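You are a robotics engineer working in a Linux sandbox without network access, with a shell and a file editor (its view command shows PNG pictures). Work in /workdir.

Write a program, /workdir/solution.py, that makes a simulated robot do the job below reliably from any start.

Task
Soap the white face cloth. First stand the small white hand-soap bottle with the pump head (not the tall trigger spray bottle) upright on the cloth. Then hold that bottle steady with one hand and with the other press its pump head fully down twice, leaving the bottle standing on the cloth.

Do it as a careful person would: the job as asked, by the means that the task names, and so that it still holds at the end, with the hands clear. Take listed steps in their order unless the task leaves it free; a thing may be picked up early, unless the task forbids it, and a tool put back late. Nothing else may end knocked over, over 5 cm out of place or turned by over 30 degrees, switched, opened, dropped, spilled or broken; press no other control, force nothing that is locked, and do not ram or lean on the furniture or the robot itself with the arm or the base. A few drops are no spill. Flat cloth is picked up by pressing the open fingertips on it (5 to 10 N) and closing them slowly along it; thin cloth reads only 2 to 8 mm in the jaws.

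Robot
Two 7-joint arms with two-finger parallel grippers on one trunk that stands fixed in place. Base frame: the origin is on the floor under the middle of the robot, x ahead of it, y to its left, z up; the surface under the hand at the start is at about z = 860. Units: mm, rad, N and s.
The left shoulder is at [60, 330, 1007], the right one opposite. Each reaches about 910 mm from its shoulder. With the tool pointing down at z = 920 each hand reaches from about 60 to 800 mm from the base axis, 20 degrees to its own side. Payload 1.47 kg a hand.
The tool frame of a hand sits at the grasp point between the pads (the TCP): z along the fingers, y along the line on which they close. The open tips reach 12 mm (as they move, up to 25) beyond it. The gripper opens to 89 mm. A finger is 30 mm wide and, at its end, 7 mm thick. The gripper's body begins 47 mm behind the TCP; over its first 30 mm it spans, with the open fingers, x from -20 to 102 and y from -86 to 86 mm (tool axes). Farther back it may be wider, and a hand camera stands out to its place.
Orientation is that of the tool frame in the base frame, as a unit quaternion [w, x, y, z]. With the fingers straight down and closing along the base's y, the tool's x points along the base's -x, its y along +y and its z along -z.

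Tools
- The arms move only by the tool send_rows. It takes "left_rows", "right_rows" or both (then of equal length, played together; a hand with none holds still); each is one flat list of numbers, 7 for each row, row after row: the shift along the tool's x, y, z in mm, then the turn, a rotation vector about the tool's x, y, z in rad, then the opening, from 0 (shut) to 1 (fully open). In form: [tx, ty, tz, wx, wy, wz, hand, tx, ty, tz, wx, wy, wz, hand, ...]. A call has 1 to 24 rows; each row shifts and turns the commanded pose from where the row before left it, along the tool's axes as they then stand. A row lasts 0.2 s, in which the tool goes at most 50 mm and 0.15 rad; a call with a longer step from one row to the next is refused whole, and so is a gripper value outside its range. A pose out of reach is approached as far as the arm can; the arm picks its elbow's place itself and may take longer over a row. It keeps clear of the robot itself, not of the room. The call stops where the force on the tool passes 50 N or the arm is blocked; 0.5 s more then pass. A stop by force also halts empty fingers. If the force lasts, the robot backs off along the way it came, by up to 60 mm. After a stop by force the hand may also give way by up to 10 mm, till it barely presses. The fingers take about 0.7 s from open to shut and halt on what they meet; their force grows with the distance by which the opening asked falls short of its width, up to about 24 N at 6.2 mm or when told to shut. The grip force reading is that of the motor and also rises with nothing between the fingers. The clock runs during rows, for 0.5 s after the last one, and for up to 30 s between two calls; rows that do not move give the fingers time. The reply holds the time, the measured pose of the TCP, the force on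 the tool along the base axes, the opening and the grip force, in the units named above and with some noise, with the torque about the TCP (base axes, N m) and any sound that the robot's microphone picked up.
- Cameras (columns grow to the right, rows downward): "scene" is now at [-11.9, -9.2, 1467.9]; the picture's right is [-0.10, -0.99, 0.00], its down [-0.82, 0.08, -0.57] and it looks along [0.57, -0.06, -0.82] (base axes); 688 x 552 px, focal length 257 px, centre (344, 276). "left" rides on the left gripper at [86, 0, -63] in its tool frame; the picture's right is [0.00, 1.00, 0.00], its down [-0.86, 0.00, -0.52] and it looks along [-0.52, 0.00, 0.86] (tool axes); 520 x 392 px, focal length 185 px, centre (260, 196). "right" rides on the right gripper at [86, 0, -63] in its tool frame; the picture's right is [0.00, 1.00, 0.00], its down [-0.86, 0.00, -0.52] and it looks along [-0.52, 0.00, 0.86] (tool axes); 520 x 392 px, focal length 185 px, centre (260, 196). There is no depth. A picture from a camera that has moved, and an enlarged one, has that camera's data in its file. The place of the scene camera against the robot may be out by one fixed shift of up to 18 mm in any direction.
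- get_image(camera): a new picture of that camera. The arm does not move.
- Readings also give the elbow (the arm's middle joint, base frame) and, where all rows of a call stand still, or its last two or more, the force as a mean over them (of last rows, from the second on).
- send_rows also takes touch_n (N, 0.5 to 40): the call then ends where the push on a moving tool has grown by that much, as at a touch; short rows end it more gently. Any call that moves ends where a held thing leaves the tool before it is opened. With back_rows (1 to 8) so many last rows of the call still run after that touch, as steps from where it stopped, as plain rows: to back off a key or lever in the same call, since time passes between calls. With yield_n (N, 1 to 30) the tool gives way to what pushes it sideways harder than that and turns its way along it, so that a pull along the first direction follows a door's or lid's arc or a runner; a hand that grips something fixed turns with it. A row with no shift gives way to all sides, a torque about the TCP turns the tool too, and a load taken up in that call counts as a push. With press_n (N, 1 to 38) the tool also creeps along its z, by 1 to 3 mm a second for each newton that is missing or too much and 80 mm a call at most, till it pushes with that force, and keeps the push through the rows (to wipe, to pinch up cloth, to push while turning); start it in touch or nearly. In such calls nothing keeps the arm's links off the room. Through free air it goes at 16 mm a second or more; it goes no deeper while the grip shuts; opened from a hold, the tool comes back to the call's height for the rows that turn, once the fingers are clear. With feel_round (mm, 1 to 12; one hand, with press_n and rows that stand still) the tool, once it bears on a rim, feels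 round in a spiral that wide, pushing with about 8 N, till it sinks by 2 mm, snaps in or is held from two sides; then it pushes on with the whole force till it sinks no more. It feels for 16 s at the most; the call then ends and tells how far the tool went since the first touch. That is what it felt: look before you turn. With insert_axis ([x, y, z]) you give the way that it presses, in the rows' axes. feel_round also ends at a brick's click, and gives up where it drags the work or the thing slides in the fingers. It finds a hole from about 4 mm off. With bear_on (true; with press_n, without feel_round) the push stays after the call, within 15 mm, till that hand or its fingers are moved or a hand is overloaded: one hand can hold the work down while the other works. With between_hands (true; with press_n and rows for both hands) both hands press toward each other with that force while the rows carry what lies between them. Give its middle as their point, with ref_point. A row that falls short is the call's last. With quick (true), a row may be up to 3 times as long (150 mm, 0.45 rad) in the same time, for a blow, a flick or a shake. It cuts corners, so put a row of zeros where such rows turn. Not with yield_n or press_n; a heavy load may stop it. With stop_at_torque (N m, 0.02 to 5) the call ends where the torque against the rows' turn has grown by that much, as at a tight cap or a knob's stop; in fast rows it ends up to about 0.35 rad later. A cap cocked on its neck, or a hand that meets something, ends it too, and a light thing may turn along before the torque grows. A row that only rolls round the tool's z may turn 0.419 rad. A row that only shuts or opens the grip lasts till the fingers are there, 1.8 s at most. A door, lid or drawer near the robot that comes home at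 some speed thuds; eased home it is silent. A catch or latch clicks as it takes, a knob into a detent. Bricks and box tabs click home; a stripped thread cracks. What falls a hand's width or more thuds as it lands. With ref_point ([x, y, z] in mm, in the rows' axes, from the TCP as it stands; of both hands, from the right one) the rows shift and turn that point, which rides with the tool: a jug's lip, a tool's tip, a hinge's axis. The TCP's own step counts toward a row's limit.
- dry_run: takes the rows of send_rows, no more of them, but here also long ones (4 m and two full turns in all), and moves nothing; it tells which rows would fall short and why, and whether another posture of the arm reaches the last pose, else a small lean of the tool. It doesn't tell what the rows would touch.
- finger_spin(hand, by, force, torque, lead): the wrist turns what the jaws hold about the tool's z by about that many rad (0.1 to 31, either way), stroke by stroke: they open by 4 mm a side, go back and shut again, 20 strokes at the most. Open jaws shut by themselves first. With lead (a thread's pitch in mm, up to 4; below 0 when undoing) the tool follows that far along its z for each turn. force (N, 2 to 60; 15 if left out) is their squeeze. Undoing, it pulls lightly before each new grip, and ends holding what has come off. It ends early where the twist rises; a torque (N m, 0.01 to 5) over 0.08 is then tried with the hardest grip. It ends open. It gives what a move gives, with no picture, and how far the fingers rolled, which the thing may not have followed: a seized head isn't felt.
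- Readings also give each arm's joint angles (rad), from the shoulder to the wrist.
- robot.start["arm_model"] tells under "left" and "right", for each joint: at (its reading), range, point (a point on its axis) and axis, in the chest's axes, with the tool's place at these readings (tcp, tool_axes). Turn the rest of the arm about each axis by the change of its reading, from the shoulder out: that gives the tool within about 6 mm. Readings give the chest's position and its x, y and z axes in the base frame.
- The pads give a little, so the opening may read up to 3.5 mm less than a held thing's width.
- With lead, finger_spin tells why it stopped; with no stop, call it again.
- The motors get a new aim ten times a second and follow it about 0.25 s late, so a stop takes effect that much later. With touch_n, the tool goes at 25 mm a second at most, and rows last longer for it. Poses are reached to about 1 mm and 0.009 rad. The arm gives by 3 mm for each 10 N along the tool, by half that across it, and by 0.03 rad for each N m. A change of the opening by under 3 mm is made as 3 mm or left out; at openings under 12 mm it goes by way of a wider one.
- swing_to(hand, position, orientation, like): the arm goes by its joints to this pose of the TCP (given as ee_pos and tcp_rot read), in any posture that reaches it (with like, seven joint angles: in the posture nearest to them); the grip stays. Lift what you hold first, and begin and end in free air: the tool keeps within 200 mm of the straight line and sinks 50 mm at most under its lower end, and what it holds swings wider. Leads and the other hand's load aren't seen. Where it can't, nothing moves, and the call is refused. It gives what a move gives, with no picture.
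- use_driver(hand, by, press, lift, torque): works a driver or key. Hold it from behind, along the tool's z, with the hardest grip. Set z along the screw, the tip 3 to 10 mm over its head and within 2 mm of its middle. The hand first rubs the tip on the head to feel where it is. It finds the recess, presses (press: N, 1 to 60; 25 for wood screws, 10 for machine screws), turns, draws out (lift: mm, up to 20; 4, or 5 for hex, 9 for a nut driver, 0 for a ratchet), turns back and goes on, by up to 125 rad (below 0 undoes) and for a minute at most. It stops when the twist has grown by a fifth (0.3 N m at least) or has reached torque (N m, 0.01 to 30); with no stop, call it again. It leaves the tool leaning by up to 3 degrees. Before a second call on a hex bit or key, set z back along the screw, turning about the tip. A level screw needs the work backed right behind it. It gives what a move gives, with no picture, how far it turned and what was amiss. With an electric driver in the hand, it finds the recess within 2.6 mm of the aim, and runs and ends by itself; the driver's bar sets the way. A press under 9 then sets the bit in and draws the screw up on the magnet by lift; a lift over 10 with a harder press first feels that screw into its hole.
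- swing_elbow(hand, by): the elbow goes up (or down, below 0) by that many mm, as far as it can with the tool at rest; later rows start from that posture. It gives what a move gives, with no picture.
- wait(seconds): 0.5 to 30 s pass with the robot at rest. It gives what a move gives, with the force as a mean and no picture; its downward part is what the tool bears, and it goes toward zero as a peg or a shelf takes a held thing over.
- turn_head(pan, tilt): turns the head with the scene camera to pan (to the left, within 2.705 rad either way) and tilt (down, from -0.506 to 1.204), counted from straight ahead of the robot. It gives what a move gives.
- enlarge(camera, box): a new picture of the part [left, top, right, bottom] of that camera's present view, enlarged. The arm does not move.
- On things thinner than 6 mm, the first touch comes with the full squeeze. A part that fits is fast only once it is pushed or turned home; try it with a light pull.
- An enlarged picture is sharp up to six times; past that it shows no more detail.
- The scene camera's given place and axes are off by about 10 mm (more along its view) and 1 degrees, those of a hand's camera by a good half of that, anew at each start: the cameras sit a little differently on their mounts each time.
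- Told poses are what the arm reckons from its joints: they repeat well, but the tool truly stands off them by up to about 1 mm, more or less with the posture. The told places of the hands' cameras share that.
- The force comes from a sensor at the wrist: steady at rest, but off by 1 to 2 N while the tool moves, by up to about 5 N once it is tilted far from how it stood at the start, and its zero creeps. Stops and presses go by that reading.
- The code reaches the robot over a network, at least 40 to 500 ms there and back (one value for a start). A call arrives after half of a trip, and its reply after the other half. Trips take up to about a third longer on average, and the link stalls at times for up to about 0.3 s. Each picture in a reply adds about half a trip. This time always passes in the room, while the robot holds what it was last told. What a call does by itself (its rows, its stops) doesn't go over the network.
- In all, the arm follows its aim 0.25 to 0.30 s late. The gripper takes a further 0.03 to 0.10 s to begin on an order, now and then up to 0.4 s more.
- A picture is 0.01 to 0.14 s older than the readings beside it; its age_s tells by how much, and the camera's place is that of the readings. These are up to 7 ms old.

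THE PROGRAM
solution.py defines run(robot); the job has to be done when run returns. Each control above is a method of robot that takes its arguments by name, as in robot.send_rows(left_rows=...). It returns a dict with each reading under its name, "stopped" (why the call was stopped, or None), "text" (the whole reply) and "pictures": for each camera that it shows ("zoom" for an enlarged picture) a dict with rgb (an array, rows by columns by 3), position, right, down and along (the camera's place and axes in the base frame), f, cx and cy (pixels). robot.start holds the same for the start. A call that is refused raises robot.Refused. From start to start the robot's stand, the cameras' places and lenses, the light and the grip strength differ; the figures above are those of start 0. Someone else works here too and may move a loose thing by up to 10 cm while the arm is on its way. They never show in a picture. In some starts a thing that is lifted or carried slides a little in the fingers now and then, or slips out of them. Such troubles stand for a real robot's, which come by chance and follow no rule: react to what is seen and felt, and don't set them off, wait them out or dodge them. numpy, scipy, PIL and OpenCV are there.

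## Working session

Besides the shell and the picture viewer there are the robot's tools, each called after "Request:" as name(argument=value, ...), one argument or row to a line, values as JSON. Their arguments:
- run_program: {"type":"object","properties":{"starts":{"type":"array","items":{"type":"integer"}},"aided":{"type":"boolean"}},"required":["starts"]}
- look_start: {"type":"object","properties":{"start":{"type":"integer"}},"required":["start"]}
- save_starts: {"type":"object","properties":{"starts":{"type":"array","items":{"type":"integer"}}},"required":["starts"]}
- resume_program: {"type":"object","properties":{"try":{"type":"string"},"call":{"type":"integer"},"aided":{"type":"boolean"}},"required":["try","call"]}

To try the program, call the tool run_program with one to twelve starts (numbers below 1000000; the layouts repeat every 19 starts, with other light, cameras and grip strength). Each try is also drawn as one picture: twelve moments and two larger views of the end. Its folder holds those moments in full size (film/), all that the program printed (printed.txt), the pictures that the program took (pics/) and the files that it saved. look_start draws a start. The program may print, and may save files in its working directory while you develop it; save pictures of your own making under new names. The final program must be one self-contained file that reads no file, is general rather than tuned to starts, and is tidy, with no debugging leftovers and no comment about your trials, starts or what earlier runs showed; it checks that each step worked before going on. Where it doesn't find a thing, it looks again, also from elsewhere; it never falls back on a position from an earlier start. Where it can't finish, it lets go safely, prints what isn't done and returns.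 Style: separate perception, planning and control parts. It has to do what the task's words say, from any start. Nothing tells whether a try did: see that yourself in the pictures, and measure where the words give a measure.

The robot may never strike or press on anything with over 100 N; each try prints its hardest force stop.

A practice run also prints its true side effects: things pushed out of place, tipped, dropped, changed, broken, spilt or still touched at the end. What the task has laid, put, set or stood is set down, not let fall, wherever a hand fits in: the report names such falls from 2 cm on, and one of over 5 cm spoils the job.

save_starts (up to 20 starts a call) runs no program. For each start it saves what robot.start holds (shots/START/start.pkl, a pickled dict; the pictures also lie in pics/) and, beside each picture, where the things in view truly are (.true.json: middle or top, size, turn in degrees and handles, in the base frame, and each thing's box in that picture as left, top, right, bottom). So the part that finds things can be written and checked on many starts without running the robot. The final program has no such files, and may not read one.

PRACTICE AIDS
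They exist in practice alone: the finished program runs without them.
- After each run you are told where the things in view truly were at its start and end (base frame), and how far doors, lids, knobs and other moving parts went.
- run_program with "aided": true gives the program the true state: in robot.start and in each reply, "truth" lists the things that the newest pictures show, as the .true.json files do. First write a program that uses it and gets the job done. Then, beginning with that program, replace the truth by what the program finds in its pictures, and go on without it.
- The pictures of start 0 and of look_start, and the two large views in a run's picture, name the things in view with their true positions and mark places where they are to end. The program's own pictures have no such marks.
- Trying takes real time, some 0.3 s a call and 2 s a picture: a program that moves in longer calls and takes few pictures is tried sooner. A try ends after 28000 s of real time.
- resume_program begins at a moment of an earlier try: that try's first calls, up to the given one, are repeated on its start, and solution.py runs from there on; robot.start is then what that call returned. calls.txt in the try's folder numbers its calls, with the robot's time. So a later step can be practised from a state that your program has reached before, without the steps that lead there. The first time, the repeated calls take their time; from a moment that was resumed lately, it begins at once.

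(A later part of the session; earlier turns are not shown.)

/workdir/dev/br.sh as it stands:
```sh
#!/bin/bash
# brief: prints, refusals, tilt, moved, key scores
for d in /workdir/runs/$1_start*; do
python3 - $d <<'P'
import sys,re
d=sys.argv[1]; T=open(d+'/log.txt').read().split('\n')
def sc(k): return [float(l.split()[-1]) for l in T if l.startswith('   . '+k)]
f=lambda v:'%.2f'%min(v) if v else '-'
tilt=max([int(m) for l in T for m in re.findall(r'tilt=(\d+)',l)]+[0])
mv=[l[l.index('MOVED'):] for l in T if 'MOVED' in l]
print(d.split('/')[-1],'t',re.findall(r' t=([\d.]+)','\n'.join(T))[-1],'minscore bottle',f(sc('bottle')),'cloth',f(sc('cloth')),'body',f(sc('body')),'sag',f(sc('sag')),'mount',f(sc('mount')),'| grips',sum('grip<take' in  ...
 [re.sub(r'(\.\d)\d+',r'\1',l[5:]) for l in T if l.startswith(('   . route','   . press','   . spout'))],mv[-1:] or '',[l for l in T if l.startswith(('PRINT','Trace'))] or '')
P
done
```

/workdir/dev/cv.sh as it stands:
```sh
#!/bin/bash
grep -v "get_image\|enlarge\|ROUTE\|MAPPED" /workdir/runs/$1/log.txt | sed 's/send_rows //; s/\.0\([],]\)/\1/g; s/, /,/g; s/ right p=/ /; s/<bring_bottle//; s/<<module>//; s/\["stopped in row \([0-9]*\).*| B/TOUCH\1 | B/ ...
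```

Request:
run_program(
  starts=[120,121,122,123,124],
  aided=true,
)

```text
start 120: the program ran to its end; ended at 230 s after 145 calls; force stops 0; side effects: none; picture: runs/014_start120/film.png
truly, at the start (base frame, mm): hand soap bottle middle [748.0, -222.0, 924.0], turned -117.0 degrees; face cloth middle [433.0, -132.0, 863.0], its own corners [[340.0, -35.0, 863.0], [334.0, -219.0, 864.0], [520.0, -226.0, 863.0], [525.0, -42.0, 863.0]], 100% lying open; soap pump middle [747.0, -222.0, 1003.0], slid to -0.0 (shut 0.0, open 9.0)
truly, at the end (base frame, mm): hand soap bottle middle [443.0, -130.0, 928.0], turned 74.0 degrees; face cloth middle [433.0, -132.0, 863.0], its own corners [[340.0, -35.0, 863.0], [334.0, -219.0, 864.0], [520.0, -226.0, 863.0], [525.0, -42.0, 863.0]], 100% lying open; soap pump middle [444.0, -130.0, 1007.0], slid to -0.0 (shut 0.0, open 9.0); small dish middle [605.0, -295.0, 875.0], turned -90.0 degrees; hair dryer middle [666.0, -539.0, 883.0], turned -90.0 degrees; bath oil cap middle [739.0, -291.0, 975.0], turned -125.0 degrees; hair dryer plug middle [650.0, -738.0, 1053.0], turned -180.0 degrees
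truly, parts that move: soap pump slides from 0 (shut) to 9 (open) mm: -0 at the start, -0 to 9 on the way, -0 at the end; lighter button slides from 0 (shut) to 5 (open) mm: -0 at the start, -0 to -0 on the way, -0 at the end; lighter safety slide slides from 0 (shut) to 10 (open) mm: 0 at the start, 0 to 0 on the way, 0 at the end; floss lid turns from 0 (shut) to 120 (open) degrees: -0 at the start, -0 to -0 on the way, -0 at the end; cool shot button slides from 0 (shut) to 4 (open) mm: -0 at the start, -0 to -0 on the way, -0 at the end; top vanity drawer slides from 0 (shut) to 615 (open) mm: 0 at the start, 0 to 0 on the way, 0 at the end; hair dryer switch slides from 0 (shut) to 28 (open) mm: 0 at the start, 0 to 0 on the way, 0 at the end; corner cabinet drawer slides from 0 (shut) to 615 (open) mm: 0 at the start, 0 to 0 on the way, 0 at the end

start 121: the program ran to its end; ended at 214 s after 146 calls; force stops 0; side effects: none; picture: runs/014_start121/film.png
truly, at the start (base frame, mm): hand soap bottle middle [648.0, -273.0, 924.0], turned -117.0 degrees; face cloth middle [333.0, -182.0, 863.0], its own corners [[240.0, -85.0, 863.0], [234.0, -269.0, 864.0], [420.0, -276.0, 863.0], [425.0, -92.0, 863.0]], 100% lying open; soap pump middle [647.0, -272.0, 1003.0], slid to -0.0 (shut 0.0, open 9.0); lighter button middle [497.0, 9.0, 884.0], slid to -0.0 (shut 0.0, open 5.0); candle lid middle [645.0, -25.0, 923.0], turned -90.0 degrees; candle lighter middle [499.0, 29.0, 870.0], turned 86.0 degrees; spray bottle trigger middle [735.0, 210.0, 1085.0], turned to -0.0 degrees (shut 0.0, open 20.0); jar candle middle [645.0, -25.0, 893.0], turned -90.0 degrees; candle snuffer middle [563.0, 140.0, 877.0], turned 88.0 degrees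; mouthwash cap middle [665.0, -220.0, 970.0], turned -130.0 degrees; plastic scraper middle [494.0, -185.0, 867.0], turned -86.0 degrees; tealight holder middle [650.0, 85.0, 873.0], turned -90.0 degrees; spray bottle middle [725.0, 175.0, 995.0], turned -105.0 degrees; mouthwash bottle middle [665.0, -220.0, 918.0], turned -130.0 degrees; bath oil cap middle [639.0, -341.0, 975.0], turned -125.0 degrees
truly, at the end (base frame, mm): hand soap bottle middle [336.0, -181.0, 928.0], turned 66.0 degrees; face cloth middle [333.0, -182.0, 863.0], its own corners [[240.0, -85.0, 863.0], [234.0, -269.0, 864.0], [420.0, -276.0, 863.0], [425.0, -92.0, 863.0]], 100% lying open; soap pump middle [338.0, -182.0, 1007.0], slid to -0.0 (shut 0.0, open 9.0); bath oil cap middle [639.0, -341.0, 975.0], turned -125.0 degrees; small dish middle [505.0, -345.0, 875.0], turned -90.0 degrees; bath oil bottle middle [639.0, -341.0, 919.0], turned -125.0 degrees; hair dryer middle [566.0, -589.0, 883.0], turned -90.0 degrees; mouthwash cap middle [665.0, -220.0, 970.0], turned -130.0 degrees; spray bottle trigger middle [735.0, 210.0, 1085.0], turned to -0.0 degrees (shut 0.0, open 20.0); sponge middle [630.0, 300.0, 876.0]; plastic scraper middle [494.0, -185.0, 867.0], turned -86.0 degrees; hair dryer plug middle [550.0, -788.0, 1053.0], turned 180.0 degrees; mouthwash bottle middle [665.0, -220.0, 918.0], turned -130.0 degrees; electric toothbrush middle [750.0, 375.0, 967.0], turned -90.0 degrees
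truly, parts that move: soap pump slides from 0 (shut) to 9 (open) mm: -0 at the start, -0 to 9 on the way, -0 at the end; lighter button slides from 0 (shut) to 5 (open) mm: -0 at the start, -0 to -0 on the way, -0 at the end; spray bottle trigger turns from 0 (shut) to 20 (open) degrees: -0 at the start, -0 to -0 on the way, -0 at the end; floss lid turns from 0 (shut) to 120 (open) degrees: -0 at the start, -0 to -0 on the way, -0 at the end; lighter safety slide slides from 0 (shut) to 10 (open) mm: 0 at the start, 0 to 0 on the way, 0 at the end; cool shot button slides from 0 (shut) to 4 (open) mm: -0 at the start, -0 to -0 on the way, -0 at the end; hair dryer switch slides from 0 (shut) to 28 (open) mm: 0 at the start, 0 to 0 on the way, 0 at the end; corner cabinet drawer slides from 0 (shut) to 615 (open) mm: 0 at the start, 0 to 0 on the way, 0 at the end

start 122: the program ran to its end; ended at 159 s after 105 calls; force stops 0; side effects: none; picture: runs/014_start122/film.png
truly, at the start (base frame, mm): hand soap bottle middle [648.0, -373.0, 924.0], turned -117.0 degrees; face cloth middle [333.0, -282.0, 863.0], its own corners [[240.0, -185.0, 863.0], [234.0, -369.0, 864.0], [420.0, -376.0, 863.0], [425.0, -192.0, 863.0]], 100% lying open; soap pump middle [647.0, -372.0, 1003.0], slid to -0.0 (shut 0.0, open 9.0); lighter button middle [497.0, -91.0, 884.0], slid to -0.0 (shut 0.0, open 5.0); candle lighter middle [499.0, -71.0, 870.0], turned 86.0 degrees; candle snuffer middle [563.0, 40.0, 877.0], turned 88.0 degrees; candle lid middle [645.0, -125.0, 923.0], turned -90.0 degrees; spray bottle trigger middle [735.0, 110.0, 1085.0], turned to -0.0 degrees (shut 0.0, open 20.0); tealight holder middle [650.0, -15.0, 873.0], turned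 -90.0 degrees; jar candle middle [645.0, -125.0, 893.0], turned -90.0 degrees; plastic scraper middle [494.0, -285.0, 867.0], turned -86.0 degrees; spray bottle middle [725.0, 75.0, 995.0], turned -105.0 degrees; small dish middle [505.0, -445.0, 875.0], turned -90.0 degrees; bath oil cap middle [639.0, -441.0, 975.0], turned -125.0 degrees; mouthwash cap middle [665.0, -320.0, 970.0], turned -130.0 degrees; sponge middle [630.0, 200.0, 876.0]
truly, at the end (base frame, mm): hand soap bottle middle [340.0, -282.0, 928.0], turned 51.0 degrees; face cloth middle [333.0, -282.0, 863.0], its own corners [[240.0, -185.0, 863.0], [234.0, -369.0, 864.0], [420.0, -376.0, 863.0], [425.0, -192.0, 863.0]], 100% lying open; soap pump middle [341.0, -283.0, 1007.0], slid to -0.0 (shut 0.0, open 9.0); bath oil cap middle [639.0, -441.0, 975.0], turned -125.0 degrees; small dish middle [505.0, -445.0, 875.0], turned -90.0 degrees; mouthwash cap middle [665.0, -320.0, 970.0], turned -130.0 degrees; plastic scraper middle [494.0, -285.0, 867.0], turned -86.0 degrees; bath oil bottle middle [639.0, -441.0, 919.0], turned -125.0 degrees; mouthwash bottle middle [665.0, -320.0, 918.0], turned -130.0 degrees; lighter safety slide middle [494.0, -141.0, 882.0], slid to 0.0 (shut 0.0, open 10.0)
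truly, parts that move: soap pump slides from 0 (shut) to 9 (open) mm: -0 at the start, -0 to 9 on the way, -0 at the end; lighter button slides from 0 (shut) to 5 (open) mm: -0 at the start, -0 to -0 on the way, -0 at the end; spray bottle trigger turns from 0 (shut) to 20 (open) degrees: -0 at the start, -0 to -0 on the way, -0 at the end; lighter safety slide slides from 0 (shut) to 10 (open) mm: 0 at the start, 0 to 0 on the way, 0 at the end; floss lid turns from 0 (shut) to 120 (open) degrees: -0 at the start, -0 to -0 on the way, -0 at the end; cool shot button slides from 0 (shut) to 4 (open) mm: -0 at the start, -0 to -0 on the way, -0 at the end; top vanity drawer slides from 0 (shut) to 615 (open) mm: 0 at the start, 0 to 0 on the way, 0 at the end; hair dryer switch slides from 0 (shut) to 28 (open) mm: 0 at the start, 0 to 0 on the way, 0 at the end

start 123: the program ran to its end; ended at 44 s after 25 calls; force stops 0; side effects: none; picture: runs/014_start123/film.png
truly, at the start (base frame, mm): hand soap bottle middle [698.0, -273.0, 924.0], turned -117.0 degrees; face cloth middle [383.0, -182.0, 863.0], its own corners [[290.0, -85.0, 863.0], [284.0, -269.0, 864.0], [470.0, -276.0, 863.0], [475.0, -92.0, 863.0]], 100% lying open; soap pump middle [697.0, -272.0, 1003.0], slid to -0.0 (shut 0.0, open 9.0); lighter button middle [547.0, 9.0, 884.0], slid to -0.0 (shut 0.0, open 5.0); candle lighter middle [549.0, 29.0, 870.0], turned 86.0 degrees; hair dryer middle [616.0, -589.0, 883.0], turned -90.0 degrees; bath oil cap middle [689.0, -341.0, 975.0], turned -125.0 degrees; small dish middle [555.0, -345.0, 875.0], turned -90.0 degrees; hair dryer plug middle [600.0, -788.0, 1053.0], turned 180.0 degrees; plastic scraper middle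 [544.0, -185.0, 867.0], turned -86.0 degrees; candle snuffer middle [613.0, 140.0, 877.0], turned 88.0 degrees; candle lid middle [695.0, -25.0, 923.0], turned -90.0 degrees; jar candle middle [695.0, -25.0, 893.0], turned -90.0 degrees; bath oil bottle middle [689.0, -341.0, 919.0], turned -125.0 degrees; tealight holder middle [700.0, 85.0, 873.0], turned -90.0 degrees; mouthwash cap middle [715.0, -220.0, 970.0], turned -130.0 degrees
truly, at the end (base frame, mm): hand soap bottle middle [698.0, -273.0, 924.0], turned -117.0 degrees; face cloth middle [383.0, -182.0, 863.0], its own corners [[290.0, -85.0, 863.0], [284.0, -269.0, 864.0], [470.0, -276.0, 863.0], [475.0, -92.0, 863.0]], 100% lying open; soap pump middle [697.0, -272.0, 1003.0], slid to -0.0 (shut 0.0, open 9.0); bath oil cap middle [689.0, -341.0, 975.0], turned -125.0 degrees; small dish middle [555.0, -345.0, 875.0], turned -90.0 degrees; hair dryer middle [616.0, -589.0, 883.0], turned -90.0 degrees; bath oil bottle middle [689.0, -341.0, 919.0], turned -125.0 degrees; plastic scraper middle [544.0, -185.0, 867.0], turned -86.0 degrees; mouthwash cap middle [715.0, -220.0, 970.0], turned -130.0 degrees; spray bottle trigger middle [785.0, 210.0, 1085.0], turned to -0.0 degrees (shut 0.0, open 20.0); sponge middle [680.0, 300.0, 876.0]
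truly, parts that move: soap pump slides from 0 (shut) to 9 (open) mm: -0 at the start, -0 to -0 on the way, -0 at the end; lighter button slides from 0 (shut) to 5 (open) mm: -0 at the start, -0 to -0 on the way, -0 at the end; spray bottle trigger turns from 0 (shut) to 20 (open) degrees: -0 at the start, -0 to -0 on the way, -0 at the end; floss lid turns from 0 (shut) to 120 (open) degrees: -0 at the start, -0 to -0 on the way, -0 at the end
Setback: no upright soap bottle is in sight.
Not done: standing the soap bottle on the cloth; 2 of the 2 presses of the pump.

start 124: the program ran to its end; ended at 168 s after 122 calls; force stops 0; side effects: none; picture: runs/014_start124/film.png
truly, at the start (base frame, mm): hand soap bottle middle [748.0, -373.0, 924.0], turned -117.0 degrees; face cloth middle [433.0, -282.0, 863.0], its own corners [[340.0, -185.0, 863.0], [334.0, -369.0, 864.0], [520.0, -376.0, 863.0], [525.0, -192.0, 863.0]], 100% lying open; soap pump middle [747.0, -372.0, 1003.0], slid to -0.0 (shut 0.0, open 9.0); lighter button middle [597.0, -91.0, 884.0], slid to -0.0 (shut 0.0, open 5.0); candle lighter middle [599.0, -72.0, 870.0], turned 86.0 degrees
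truly, at the end (base frame, mm): hand soap bottle middle [434.0, -288.0, 928.0], turned -164.0 degrees; face cloth middle [433.0, -282.0, 863.0], its own corners [[340.0, -185.0, 863.0], [334.0, -369.0, 864.0], [520.0, -376.0, 863.0], [525.0, -192.0, 863.0]], 100% lying open; soap pump middle [434.0, -286.0, 1007.0], slid to -0.0 (shut 0.0, open 9.0); small dish middle [605.0, -445.0, 875.0], turned -90.0 degrees; plastic scraper middle [594.0, -285.0, 867.0], turned -86.0 degrees; bath oil cap middle [739.0, -441.0, 975.0], turned -125.0 degrees; mouthwash cap middle [765.0, -320.0, 970.0], turned -130.0 degrees
truly, parts that move: soap pump slides from 0 (shut) to 9 (open) mm: -0 at the start, -0 to 9 on the way, -0 at the end; lighter button slides from 0 (shut) to 5 (open) mm: -0 at the start, -0 to -0 on the way, -0 at the end; lighter safety slide slides from 0 (shut) to 10 (open) mm: 0 at the start, 0 to 0 on the way, 0 at the end; floss lid turns from 0 (shut) to 120 (open) degrees: -0 at the start, -0 to -0 on the way, -0 at the end; top vanity drawer slides from 0 (shut) to 615 (open) mm: 0 at the start, 0 to 0 on the way, 0 at the end; cool shot button slides from 0 (shut) to 4 (open) mm: -0 at the start, -0 to -0 on the way, -0 at the end; hair dryer switch slides from 0 (shut) to 28 (open) mm: 0 at the start, 0 to 0 on the way, 0 at the end; corner cabinet drawer slides from 0 (shut) to 615 (open) mm: 0 at the start, 0 to 0 on the way, 0 at the end
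Setback: the soap bottle does not stand where it was expected.
```

```bash
cd /workdir && dev/br.sh 014; for s in 120 121 124; do dev/cv.sh 014_start$s | tail -4 | cut -c1-120; done
```

```text
014_start120 t 229.7 minscore bottle 0.00 cloth 0.00 body 0.51 sag 0.39 mount 0.64 | grips 6 touch 1 tilt 3 ['route 17.0 1.2 201', 'spout 150.0 0.8 0.6', 'press -1.0 11.0 22.3', 'press -1.2 10.5 20.5']  
014_start121 t 214.2 minscore bottle 0.00 cloth 0.00 body 0.49 sag 0.32 mount 0.68 | grips 6 touch 2 tilt 2 ['route 17.0 2.2 197', 'spout 150.0 0.8 0.6', 'press -0.7 10.8 21.0', 'press -0.7 10.5 22.6']  
014_start122 t 159.0 minscore bottle 0.44 cloth 0.78 body 0.61 sag 0.60 mount 0.66 | grips 5 touch 1 tilt 1 ['spout 157.5 0.7 0.6', 'press -1.2 10.5 22.6', 'press -1.0 10.7 22.3']  
014_start123 t 44.1 minscore bottle - cloth 0.83 body - sag - mount 0.79 | grips 2 touch 0 tilt 0 []  ['PRINT Setback: no upright soap bottle is in sight.', 'PRINT Not done: standing the soap bottle on the cloth; 2 of the 2 presses of the pump.']
014_start124 t 167.8 minscore bottle 0.19 cloth 0.80 body 0.56 sag 0.37 mount 0.64 | grips 7 touch 2 tilt 2 ['route 17.0 5.1 192', 'spout 157.5 0.8 0.6', 'press -1.2 11.0 22.4', 'press -1.5 10.5 21.0']  ['PRINT Setback: the soap bottle does not stand where it was expected.']
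 . bottle [ 763.9 -297.2 860. 0. 0. ] 0.01
#143 t=228.0 swing_to swing<search_views<look_around left p=[479.9,299.4,1180.4] F=[0.6,-0.3,-0.4] w=88.3 | B=[443,-130,
#145 t=229.7 swing_to swing<search_views<look_around left p=[399.9,400,1210] F=[0.4,-0.7,-0.1] w=88.3 | B=[443,-130,928]
 . bottle [ 445.1 -133.1 860. 0. 0. ] 0.45
#144 t=211.9 swing_to swing<search_views<look_around left p=[479.1,300.9,1180] F=[0.1,-0.1,0.3] w=88.5 | B=[336,-181,928
#146 t=214.2 swing_to swing<search_views<look_around left p=[400.4,399.6,1210.2] F=[0.2,-0.3,0.5] w=88.5 | B=[336,-181,9
 . cloth [ 334.6 -177.5 -3.4] 0.73
 . bottle [ 336. -182.3 860. 0. 0. ] 0.56
 . mount [ 2. 2.1 -4.6] 0.63
#121 t=167.8 turn_head scene_view<search_views<look_around | B=[434,-288,928] y=-164.0 tilt=0
 . cloth [ 403.2 -268.1 -3. ] 0.82
 . bottle [ 404.8 -274.3 860. 0. 0. ] 0.48
```

```bash
cd /workdir; ls; ls dev; cat dev/build.sh; dev/cv.sh 014_start124 | grep -B14 PRINT | cut -c1-220
```

```text
__pycache__
dev
pics
runs
shots
solution.py
src
start0
summ.py
br.sh
build.sh
cv.sh
e1.py
e2.py
e3.py
e4.py
e5.py
e6.py
hook.py
kin.py
ld.py
lg.sh
lib0.py
mont.py
p1.py
t1.py
t10.py
t11.py
t12.py
t13.py
t14.py
t2.py
t3.py
t4.py
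t5.py
t6.py
t7.py
t8.py
t9.py
util.py
v1.py
v2.py
v3.py
x1.py
x2.py
#!/bin/bash
cd /workdir
cat src/a_head.py src/b_perception.py src/c_planning.py src/d_control.py src/e_job.py > /tmp/all.py
if [ "$1" = final ]; then grep -v '^ *dbg(' /tmp/all.py > solution.py; else cat /tmp/all.py $2 dev/hook.py > solution.py; fi
python3 -m py_compile solution.py && wc -l solution.py
 . sag [0. 0.] 0.58
#64 t=80.0 move<carry [442.7,-326.8,1006.3] F=[0,0.1,-2] w=23.5 | B=[449,-329,940] y=-118.0 tilt=0
 . sag [-0.5 1. ] 0.43
#66 t=82.8 move<carry [428.6,-284.6,1007.6] F=[-0.2,-0.2,-2.1] w=23.5 | B=[435,-287,942] y=-124.0 tilt=1
 . sag [0.2 0.8] 0.42
#68 t=85.1 move<carry [433.4,-280.4,1006.7] F=[0,0.1,-2.3] w=23.3 TOUCH8 | B=[436,-287,935] y=-164.0 tilt=0
 . sag [-0.8 8.2] 0.36
#70 t=87.0 move<set_down<carry [433,-280.2,999.3] F=[-0.1,0.3,-0.7] w=23.3 TOUCH7 | B=[436,-286,928] y=-164.0 tilt=0
#71 t=88.0 grip<set_down<carry [433,-280.1,998.4] F=[-0.1,0,0] w=48.7 | B=[436,-286,928] y=-164.0 tilt=0
#72 t=89.4 move<reach<close_in [422.3,-261.1,1055.5] F=[0.1,0,-0.5] w=48.7 | B=[436,-286,928] y=-164.0 tilt=0
 . bottle [ 433.3 -287.4 864.5 0. 0. ] 0.27
 . lean [1.4 0.6] 0.72
#74 t=92.9 move<close_in<carry [431,-279.5,993.5] F=[0.1,0,0.1] w=48.7 | B=[436,-286,928] y=-164.0 tilt=0
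 . bottle [ 434.2 -285.8 864.5 0. 0. ] 0.18
PRINT Setback: the soap bottle does not stand where it was expected.
```

```bash
cd /workdir; dev/build.sh final; wc -l solution.py; sed -n 1,420p solution.py
```

```text
998 solution.py
998 solution.py
"""Stand the hand-soap bottle on the face cloth, hold it there and press its pump twice.

Lengths are in mm, forces in N and angles in degrees (joint and head angles in rad).
"""
from typing import NamedTuple

import cv2
import numpy as np
from scipy import ndimage, sparse
from scipy.sparse import csgraph
from scipy.spatial.transform import Rotation

UP = np.array([0.0, 0.0, 1.0])
COUNTER_Z = 860.0

# The things. The bottle's heights count from its foot.
CLOTH_SIDE = 185.0
CLOTH_THICKNESS = 4.5
BODY_RADIUS = 26.0
BAND = (13.0, 25.0)
LABEL_TOP = 60.0
COLLAR_RADIUS = 11.5
COLLAR = (103.0, 122.0)
HEAD_RADIUS = 12.0
HEAD_TOP = 150.0
SPOUT_LENGTH = 21.0
PUMP_STROKE = 9.0

# The gripper, in its tool frame.
FULL_OPENING = 88.8
FINGER_HALF_WIDTH = 15.0
OPEN_TIP = 12.0
SHUT_TIP = 25.0
HAND_CAMERA = np.array([86.0, 0.0, -63.0])


class Setback(Exception):
    """A step did not have the result that the next one needs."""


def unit(vector):
    return vector / np.linalg.norm(vector, axis=-1, keepdims=True)


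def apart(first, second):
    """The horizontal distance between points."""
    return np.linalg.norm((first - second)[..., :2], axis=-1)


def at_height(point, z):
    return np.array([point[0], point[1], z])


def heading(vector):
    return np.degrees(np.arctan2(vector[1], vector[0]))


def direction(angle):
    angle = np.radians(angle)
    return np.stack([np.cos(angle), np.sin(angle), np.zeros_like(angle)], axis=-1)


def lattice(*axes):
    return np.stack(np.meshgrid(*axes, indexing="ij"), axis=-1)


def ramp(value, zero, one):
    return np.clip((value - zero) / (one - zero), 0.0, 1.0)


def climb(score, start, spans, steps=5, rounds=1):
    """The best trial, and its score, from ever finer grids of trials around start."""
    best, spans = np.array(start, float), np.array(spans, float)
    for _ in range(rounds):
        offsets = lattice(*[np.linspace(-span, span, steps if span else 1) for span in spans])
        trials = best + offsets.reshape(-1, len(spans))
        batches = np.array_split(trials, len(trials) // 10000 + 1)
        scores = np.concatenate([score(batch) for batch in batches])
        best, spans = trials[np.argmax(scores)], spans * 0.55
    return best, float(scores.max())


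# ---------------------------------------------------------------------------- perception

LEAST_MATCH = 0.23


class View:
    """One picture with its camera; shift corrects the camera's told place."""

    def __init__(self, picture, shift=0.0):
        self.shade = np.log(picture["rgb"].astype(np.float32) + 12.0)
        self.position = np.asarray(picture["position"], float) + shift
        self.axes = np.array([picture["right"], picture["down"], picture["along"]], float)
        self.focal = picture["f"]
        self.centre = np.array([picture["cx"], picture["cy"]], float)
        self.size = np.array(self.shade.shape[1::-1])

    def pixels(self, points):
        local = (points - self.position) @ self.axes.T
        return self.centre + self.focal * local[..., :2] / np.maximum(local[..., 2:], 1.0)

    def sample(self, points, image=None):
        """The log colour, or another image's value, where the points fall; NaN outside."""
        image = self.shade if image is None else image
        pixels = (self.pixels(points) - 0.5).astype(np.float32).reshape(-1, 2)
        sheet = np.resize(pixels, (len(pixels) // 1024 + 1, 1024, 2))
        values = cv2.remap(image, sheet, None, cv2.INTER_LINEAR, borderValue=(np.nan,) * 4)
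        values = values.reshape((-1,) + image.shape[2:])[:len(pixels)]
        return values.reshape(points.shape[:-1] + image.shape[2:])

    def box_around(self, point, radius):
        """The part of the picture that shows a ball of this radius about the point."""
        half_height = self.focal * radius / np.linalg.norm(point - self.position)
        half = self.size / 2 * min(1.0, 2 * half_height / self.size[1])
        middle = np.clip(self.pixels(point), half, self.size - half)
        return [int(value) for value in (*(middle - half), *(middle + half))]


def pad_outline(inset):
    """Points along the far edge and the tip of both open pads, in the tool frame."""
    far_edge = [(inset - FINGER_HALF_WIDTH, z) for z in np.linspace(-22, 6, 12)]
    tip_edge = [(x, OPEN_TIP - inset) for x in np.linspace(-10, 10, 12)]
    sides = (-FULL_OPENING / 2, FULL_OPENING / 2)
    return np.array([(x, y, z) for x, z in far_edge + tip_edge for y in sides])


def mount_error(shots):
    """How far a hand camera sits off its told place (tool axes), from its open black fingers."""
    def contrast(errors, gap):
        total = 0.0
        for view, tcp, axes in shots:
            inner, outer = (view.sample(tcp + (pad_outline(inset) - errors[:, None]) @ axes.T)
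                            for inset in (gap, -gap))
            step = np.tanh(2 * np.abs(outer - inner).mean(-1))
            brightness = np.maximum(inner.mean(-1) - np.log(90), 0)
            blotches = np.abs(inner - inner.mean(1, keepdims=True)).mean(-1)
            total = total + np.nan_to_num(step - brightness - blotches).mean(1)
        return total / len(shots)

    error, _ = climb(lambda trials: contrast(trials, 4.0), [0, 0, 0], [20, 20, 20], steps=17)
    error, _ = climb(lambda trials: contrast(trials, 2.5), error, [4, 4, 4], rounds=2)
    error, score = climb(lambda trials: contrast(trials, 1.2), error, [2, 2, 2], rounds=4)
    return error if score > 0.3 else np.zeros(3)


class Cloth(NamedTuple):
    centre: np.ndarray
    turn: float

    def margin(self, points):
        """How far inside the cloth's edge the points lie."""
        sides = direction(np.array([self.turn, self.turn + 90]))
        return CLOTH_SIDE / 2 - np.abs((points - self.centre) @ sides.T).max(-1)

    def ground_under(self, point):
        return at_height(point, COUNTER_Z + CLOTH_THICKNESS * (self.margin(point) > 0))


def find_cloth(views, middle, reach):
    """The white square within reach of middle, or None."""
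    def squareness(trials, gap):
        outward = direction(trials[:, 2, None] + [0, 90, 180, 270])[:, :, None]
        along = np.cross(UP, outward) * np.linspace(-60, 60, 5)[:, None]
        centres = np.insert(trials[:, :2], 2, COUNTER_Z + CLOTH_THICKNESS, axis=1)[:, None, None]
        best = 0.0
        for view in views:
            inner, outer, core = (view.sample(centres + along + outward * distance).min(-1)
                                  for distance in (CLOTH_SIDE / 2 - gap, CLOTH_SIDE / 2 + gap, 35))
            best = np.fmax(best, np.tanh(np.minimum(inner, core) - outer))
        return best.mean((1, 2))

    def best_turn(places):
        turns = np.arange(0, 90, 15.0)
        return np.max([squareness(np.insert(places, 2, turn, axis=1), 18) for turn in turns], 0)

    place, _ = climb(best_turn, middle[:2], [reach, reach], steps=int(reach / 8))
    fit, score = climb(lambda trials: squareness(trials, 14), [*place, 0], [16, 16, 45], steps=15)
    fit, _ = climb(lambda trials: squareness(trials, 14) + squareness(trials, 6), fit, [8, 8, 6],
                   rounds=3)
    return Cloth(at_height(fit, COUNTER_Z + CLOTH_THICKNESS), fit[2]) if score > 0.6 else None


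class BottleTrials:
    """Supposed poses of the bottle as one view sees them.

    A pose is the foot's x, y and z, then how far the head leans over in x and y.
    """

    def __init__(self, view, poses):
        self.view = view
        self.feet = poses[:, :3]
        self.axis = unit(np.insert(poses[:, 3:], 2, HEAD_TOP, axis=1))
        sight = view.position - self.feet
        sight = sight - (sight * self.axis).sum(1, keepdims=True) * self.axis
        self.range = np.linalg.norm(sight, axis=1)
        self.front = unit(sight)
        self.side = np.cross(self.axis, self.front)

    def colours(self, radius, angle, height):
        """The colours at points about the axis, with angle 0 toward the camera."""
        radius, angle, height = (a[..., None] for a in np.broadcast_arrays(radius, angle, height))
        angle = np.radians(angle)
        outward = np.cos(angle) * self.front[:, None] + np.sin(angle) * self.side[:, None]
        return self.view.sample(self.feet[:, None] + radius * outward + height * self.axis[:, None])

    def face(self, radius, heights, spread=45, count=5):
        angle, height = lattice(np.linspace(-spread, spread, count), heights).reshape(-1, 2).T
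        return self.colours(radius, angle, height)

    def flanks(self, radius, heights, outset):
        side, height = lattice([-1.0, 1.0], heights).reshape(-1, 2).T
        tangent = np.degrees(np.arccos(np.minimum(radius / self.range, 1.0)))
        return self.colours(radius + outset, tangent[:, None] * side, height)

    def body_edges(self, gap):
        """Up to 1 where the band's borders and the body's flanks lie on edges."""
        def border(white_height, green_height):
            white, green = (self.face(BODY_RADIUS, [height], 57, 11)
                            for height in (white_height, green_height))
            return np.nan_to_num(np.tanh(1.2 * (white - green).mean(-1))).mean(1)

        (low, high), rise = BAND, 1.5 * gap
        heights = np.linspace(10, LABEL_TOP, 12)
        flanks = edge_strength(*(self.flanks(BODY_RADIUS, heights, out) for out in (-gap, gap)))
        return (border(low - rise, low + rise) + border(high + rise, high - rise) + 2 * flanks) / 4

    def pump_edges(self, gap):
        """Up to 1 where the collar's flanks and the head's far rim lie on edges."""
        heights, angles = np.linspace(*COLLAR, 6), np.linspace(80, 280, 12)
        collar = (self.flanks(COLLAR_RADIUS, heights, out) for out in (-gap, gap))
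        head = (self.colours(HEAD_RADIUS + out, angles, HEAD_TOP - 1) for out in (-gap, gap))
        return (edge_strength(*collar) + edge_strength(*head)) / 2

    def likeness(self):
        """Up to 1 for a pale body with a dark green band, under a white collar and head."""
        label = self.face(BODY_RADIUS, [33, 44, 55], count=3)
        white = label.mean(1)
        band = self.face(BODY_RADIUS, [np.mean(BAND)]).mean(1) - white
        hem = self.face(BODY_RADIUS, [BAND[0] - 5]).mean(1) - white
        shoulder = self.face(BODY_RADIUS - 2, [LABEL_TOP + 12], 30, 3)
        collar = self.face(COLLAR_RADIUS, [np.mean(COLLAR)], 17, 2)
        pale = np.concatenate([label, shoulder, collar], axis=1) - white[:, None]
        head = self.face(0.0, [HEAD_TOP], count=1)[:, 0] - white
        tests = [
            ramp(band.mean(1), -0.2, -0.5),
            ramp(band[:, 1] - band[:, 0], -0.02, 0.08),
            ramp(band[:, 1] - band[:, 2], -0.04, 0.06),
            ramp((hem - band).mean(1), 0.05, 0.25),
            ramp(np.abs(pale).mean((1, 2)), 0.3, 0.15),
            ramp(np.ptp(pale, axis=2).max(1), 0.4, 0.2),
            ramp(np.ptp(white, axis=1), 0.6, 0.4),
            ramp(head.mean(1), -0.7, -0.4),
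        ]
        return np.nan_to_num(np.prod(tests, axis=0)) ** 2


def edge_strength(inner, outer):
    return np.nan_to_num(np.tanh(2 * np.abs(inner - outer).mean(-1))).mean(1)


def find_bottle(view, near, reach, cell=2.0):
    """The foot of the soap bottle if it stands upright within reach of near, else None."""
    def score(poses, gap):
        scores = BottleTrials(view, poses).likeness()
        likely = scores > 0
        scores[likely] *= BottleTrials(view, poses[likely]).body_edges(gap)
        return scores

    pose, _ = climb(lambda poses: score(poses, 3.0), [*near, 0, 0], [reach, reach, 0, 0, 0],
                    steps=int(2 * reach / cell) + 1)
    pose, best = climb(lambda poses: score(poses, 1.5), pose, [cell, cell, 0, 0, 0], rounds=4)
    return pose[:3] if best > LEAST_MATCH else None


def bottle_axis(view, foot):
    """The direction of the bottle's axis, from a close view."""
    def score(poses, gap):
        lean = np.linalg.norm(poses[:, 3:], axis=1) / HEAD_TOP
        return BottleTrials(view, poses).pump_edges(gap) - lean

    pose, _ = climb(lambda poses: score(poses, 2.5), [*foot, 0, 0], [0, 0, 0, 30, 30], steps=31)
    pose, _ = climb(lambda poses: score(poses, 1.5), pose, [0, 0, 0, 2, 2], rounds=2)
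    return unit(at_height(pose[3:], HEAD_TOP))


def sag(view, foot):
    """How far below foot a held bottle hangs; None if it is not seen there."""
    shifts = np.array([direction(heading(foot - view.position) + 90), -UP])

    def score(trials, gap):
        return BottleTrials(view, np.pad(foot + trials @ shifts, ((0, 0), (0, 2)))).body_edges(gap)

    fit, _ = climb(lambda trials: score(trials, 2.5), [0, 0], [8, 40], steps=33)
    fit, best = climb(lambda trials: score(trials, 1.5), fit, [1, 2], rounds=3)
    return fit[1] if best > LEAST_MATCH else None


def fit_body(views, near, reach):
    """Where views too steep to recognise the bottle show its body, within reach; else None."""
    def score(poses, gap):
        scores = [BottleTrials(view, poses).body_edges(gap) for view in views]
        return np.sort(scores, axis=0)[-3:].mean(0)

    pose, _ = climb(lambda poses: score(poses, 2.5), [*near, 0, 0], [reach, reach, 0, 0, 0],
                    steps=21)
    pose, best = climb(lambda poses: score(poses, 1.5), pose, [2, 2, 0, 0, 0], rounds=3)
    return pose[:3] if best > LEAST_MATCH else None


def head_outline(outset):
    """Points around the pump head and its spout: along the spout, across it and height."""
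    rim = (HEAD_RADIUS + outset) * direction(np.linspace(60, 300, 14)) + (HEAD_TOP - 1) * UP
    sides = [(along, side * (3.3 + outset), HEAD_TOP - 4)
             for along in np.linspace(HEAD_RADIUS + 2, SPOUT_LENGTH - 2, 4) for side in (-1, 1)]
    tip = [(SPOUT_LENGTH + outset, across, HEAD_TOP - 5) for across in (-1.5, 1.5)]
    return np.vstack([rim, sides, tip])


def spout_heading(views, foot):
    """The heading of the spout, from close views of the pump head from above."""
    headings = np.arange(0, 360, 7.5)
    centres = foot + lattice(np.arange(-12, 12.1), np.arange(-12, 12.1), [0]).reshape(-1, 1, 3)

    def fit(view, angle):
        axes = np.array([direction(angle), direction(angle + 90), UP])
        inner, outer = (view.sample(centres + head_outline(out) @ axes).min(-1) for out in (-2, 2))
        return np.nan_to_num(np.tanh(3 * (inner - outer))).mean(1).max()

    scores = [sum(fit(view, angle) for view in views) for angle in headings]
    return headings[np.argmax(scores)]


def filtered(image, operation, size):
    disc = cv2.getStructuringElement(cv2.MORPH_ELLIPSE, (size, size))
    return cv2.morphologyEx(image, operation, disc)


def bare_counter(view, ground):
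    """An image that is 1 where the view is plain and has the colour of most of the ground."""
    tint = cv2.medianBlur(cv2.GaussianBlur(view.shade, (0, 0), 1.0), 5)
    tint -= np.nanmedian(view.sample(ground, tint), axis=(0, 1))
    red, green, blue = np.moveaxis(tint, -1, 0)
    alike = ((np.abs(red - green) < 0.028) & (green - blue > -0.17) & (green - blue < 0.25)
             & (green > -0.7) & (green < 0.33))
    edges, _ = ndimage.label(filtered(green.copy(), cv2.MORPH_GRADIENT, 3) > 0.12, np.ones((3, 3)))
    outlines = (edges > 0) & (np.bincount(edges.ravel())[edges] > 60)
    bare = filtered(alike.astype(np.uint8), cv2.MORPH_CLOSE, 5) & ~outlines
    return filtered(filtered(bare, cv2.MORPH_OPEN, 13), cv2.MORPH_DILATE, 5).astype(np.float32)


class CounterMap:
    """Which space over the counter is free: where some view looks through onto bare counter."""

    CELL = 2.0
    BORDER = 200.0

    def __init__(self, views, foot, cloth):
        low = np.minimum(foot, cloth.centre) - self.BORDER
        high = np.maximum(foot, cloth.centre) + self.BORDER
        spans = (np.arange(low[axis], high[axis], self.CELL) for axis in (0, 1))
        self.ground = lattice(*spans, [COUNTER_Z])[:, :, 0]
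        self.sights = [(view, bare_counter(view, self.ground)) for view in views]
        under_bottle = apart(self.ground, foot) < BODY_RADIUS + 5
        self.known_free = under_bottle | (cloth.margin(self.ground) > -12)

    def free_at(self, height):
        seen = [view.sample(self.ground + height * UP, bare) > 0.5 for view, bare in self.sights]
        return np.any(seen, axis=0) | self.known_free

    def clearance(self, height):
        """The room around the bottle's body with its foot this far over each cell."""
        free = self.free_at(height - 12) & self.free_at(height + 14)
        return ndimage.distance_transform_edt(free) * self.CELL - BODY_RADIUS

    def cell_of(self, point):
        return int(np.argmin(apart(self.ground, point)))


# ------------------------------------------------------------------------------ planning

CARRY_HEIGHTS = (17.0, 42.0)
OVERHEAD_CARRY = 180.0
LEAST_ROOM = -6.0
ROUTE_STEP = 5.0
SURVEY_HEIGHT = 350.0
PAST_FINGERS = np.array([65.0, 0.0, 0.0])
GRIP_DIP = 70.0


class Pose(NamedTuple):
    tcp: np.ndarray
    axes: np.ndarray

    def backed(self, distance):
        return Pose(self.tcp - distance * self.axes[:, 2], self.axes)

    def raised(self, height):
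        return Pose(self.tcp + height * UP, self.axes)

    def distance_to(self, other):
        return np.linalg.norm(self.tcp - other.tcp) + 30 * np.linalg.norm(self.axes - other.axes)

    def steps_to(self, goal, step):
        """Poses on the straight way to goal, near enough to each other for one row each."""
        shift, turn = goal.tcp - self.tcp, Rotation.from_matrix(goal.axes @ self.axes.T).as_rotvec()
        count = int(max(np.linalg.norm(shift) / step, np.linalg.norm(turn) / 0.13)) + 1
        return [Pose(self.tcp + part * shift,
                     Rotation.from_rotvec(part * turn).as_matrix() @ self.axes)
                for part in np.arange(1, count + 1) / count]


class Route(NamedTuple):
    """The way of the bottle's foot from where it stands, and where it could be put down."""
    offsets: np.ndarray
    bare: np.ndarray


class Station(NamedTuple):
    foot: np.ndarray
```

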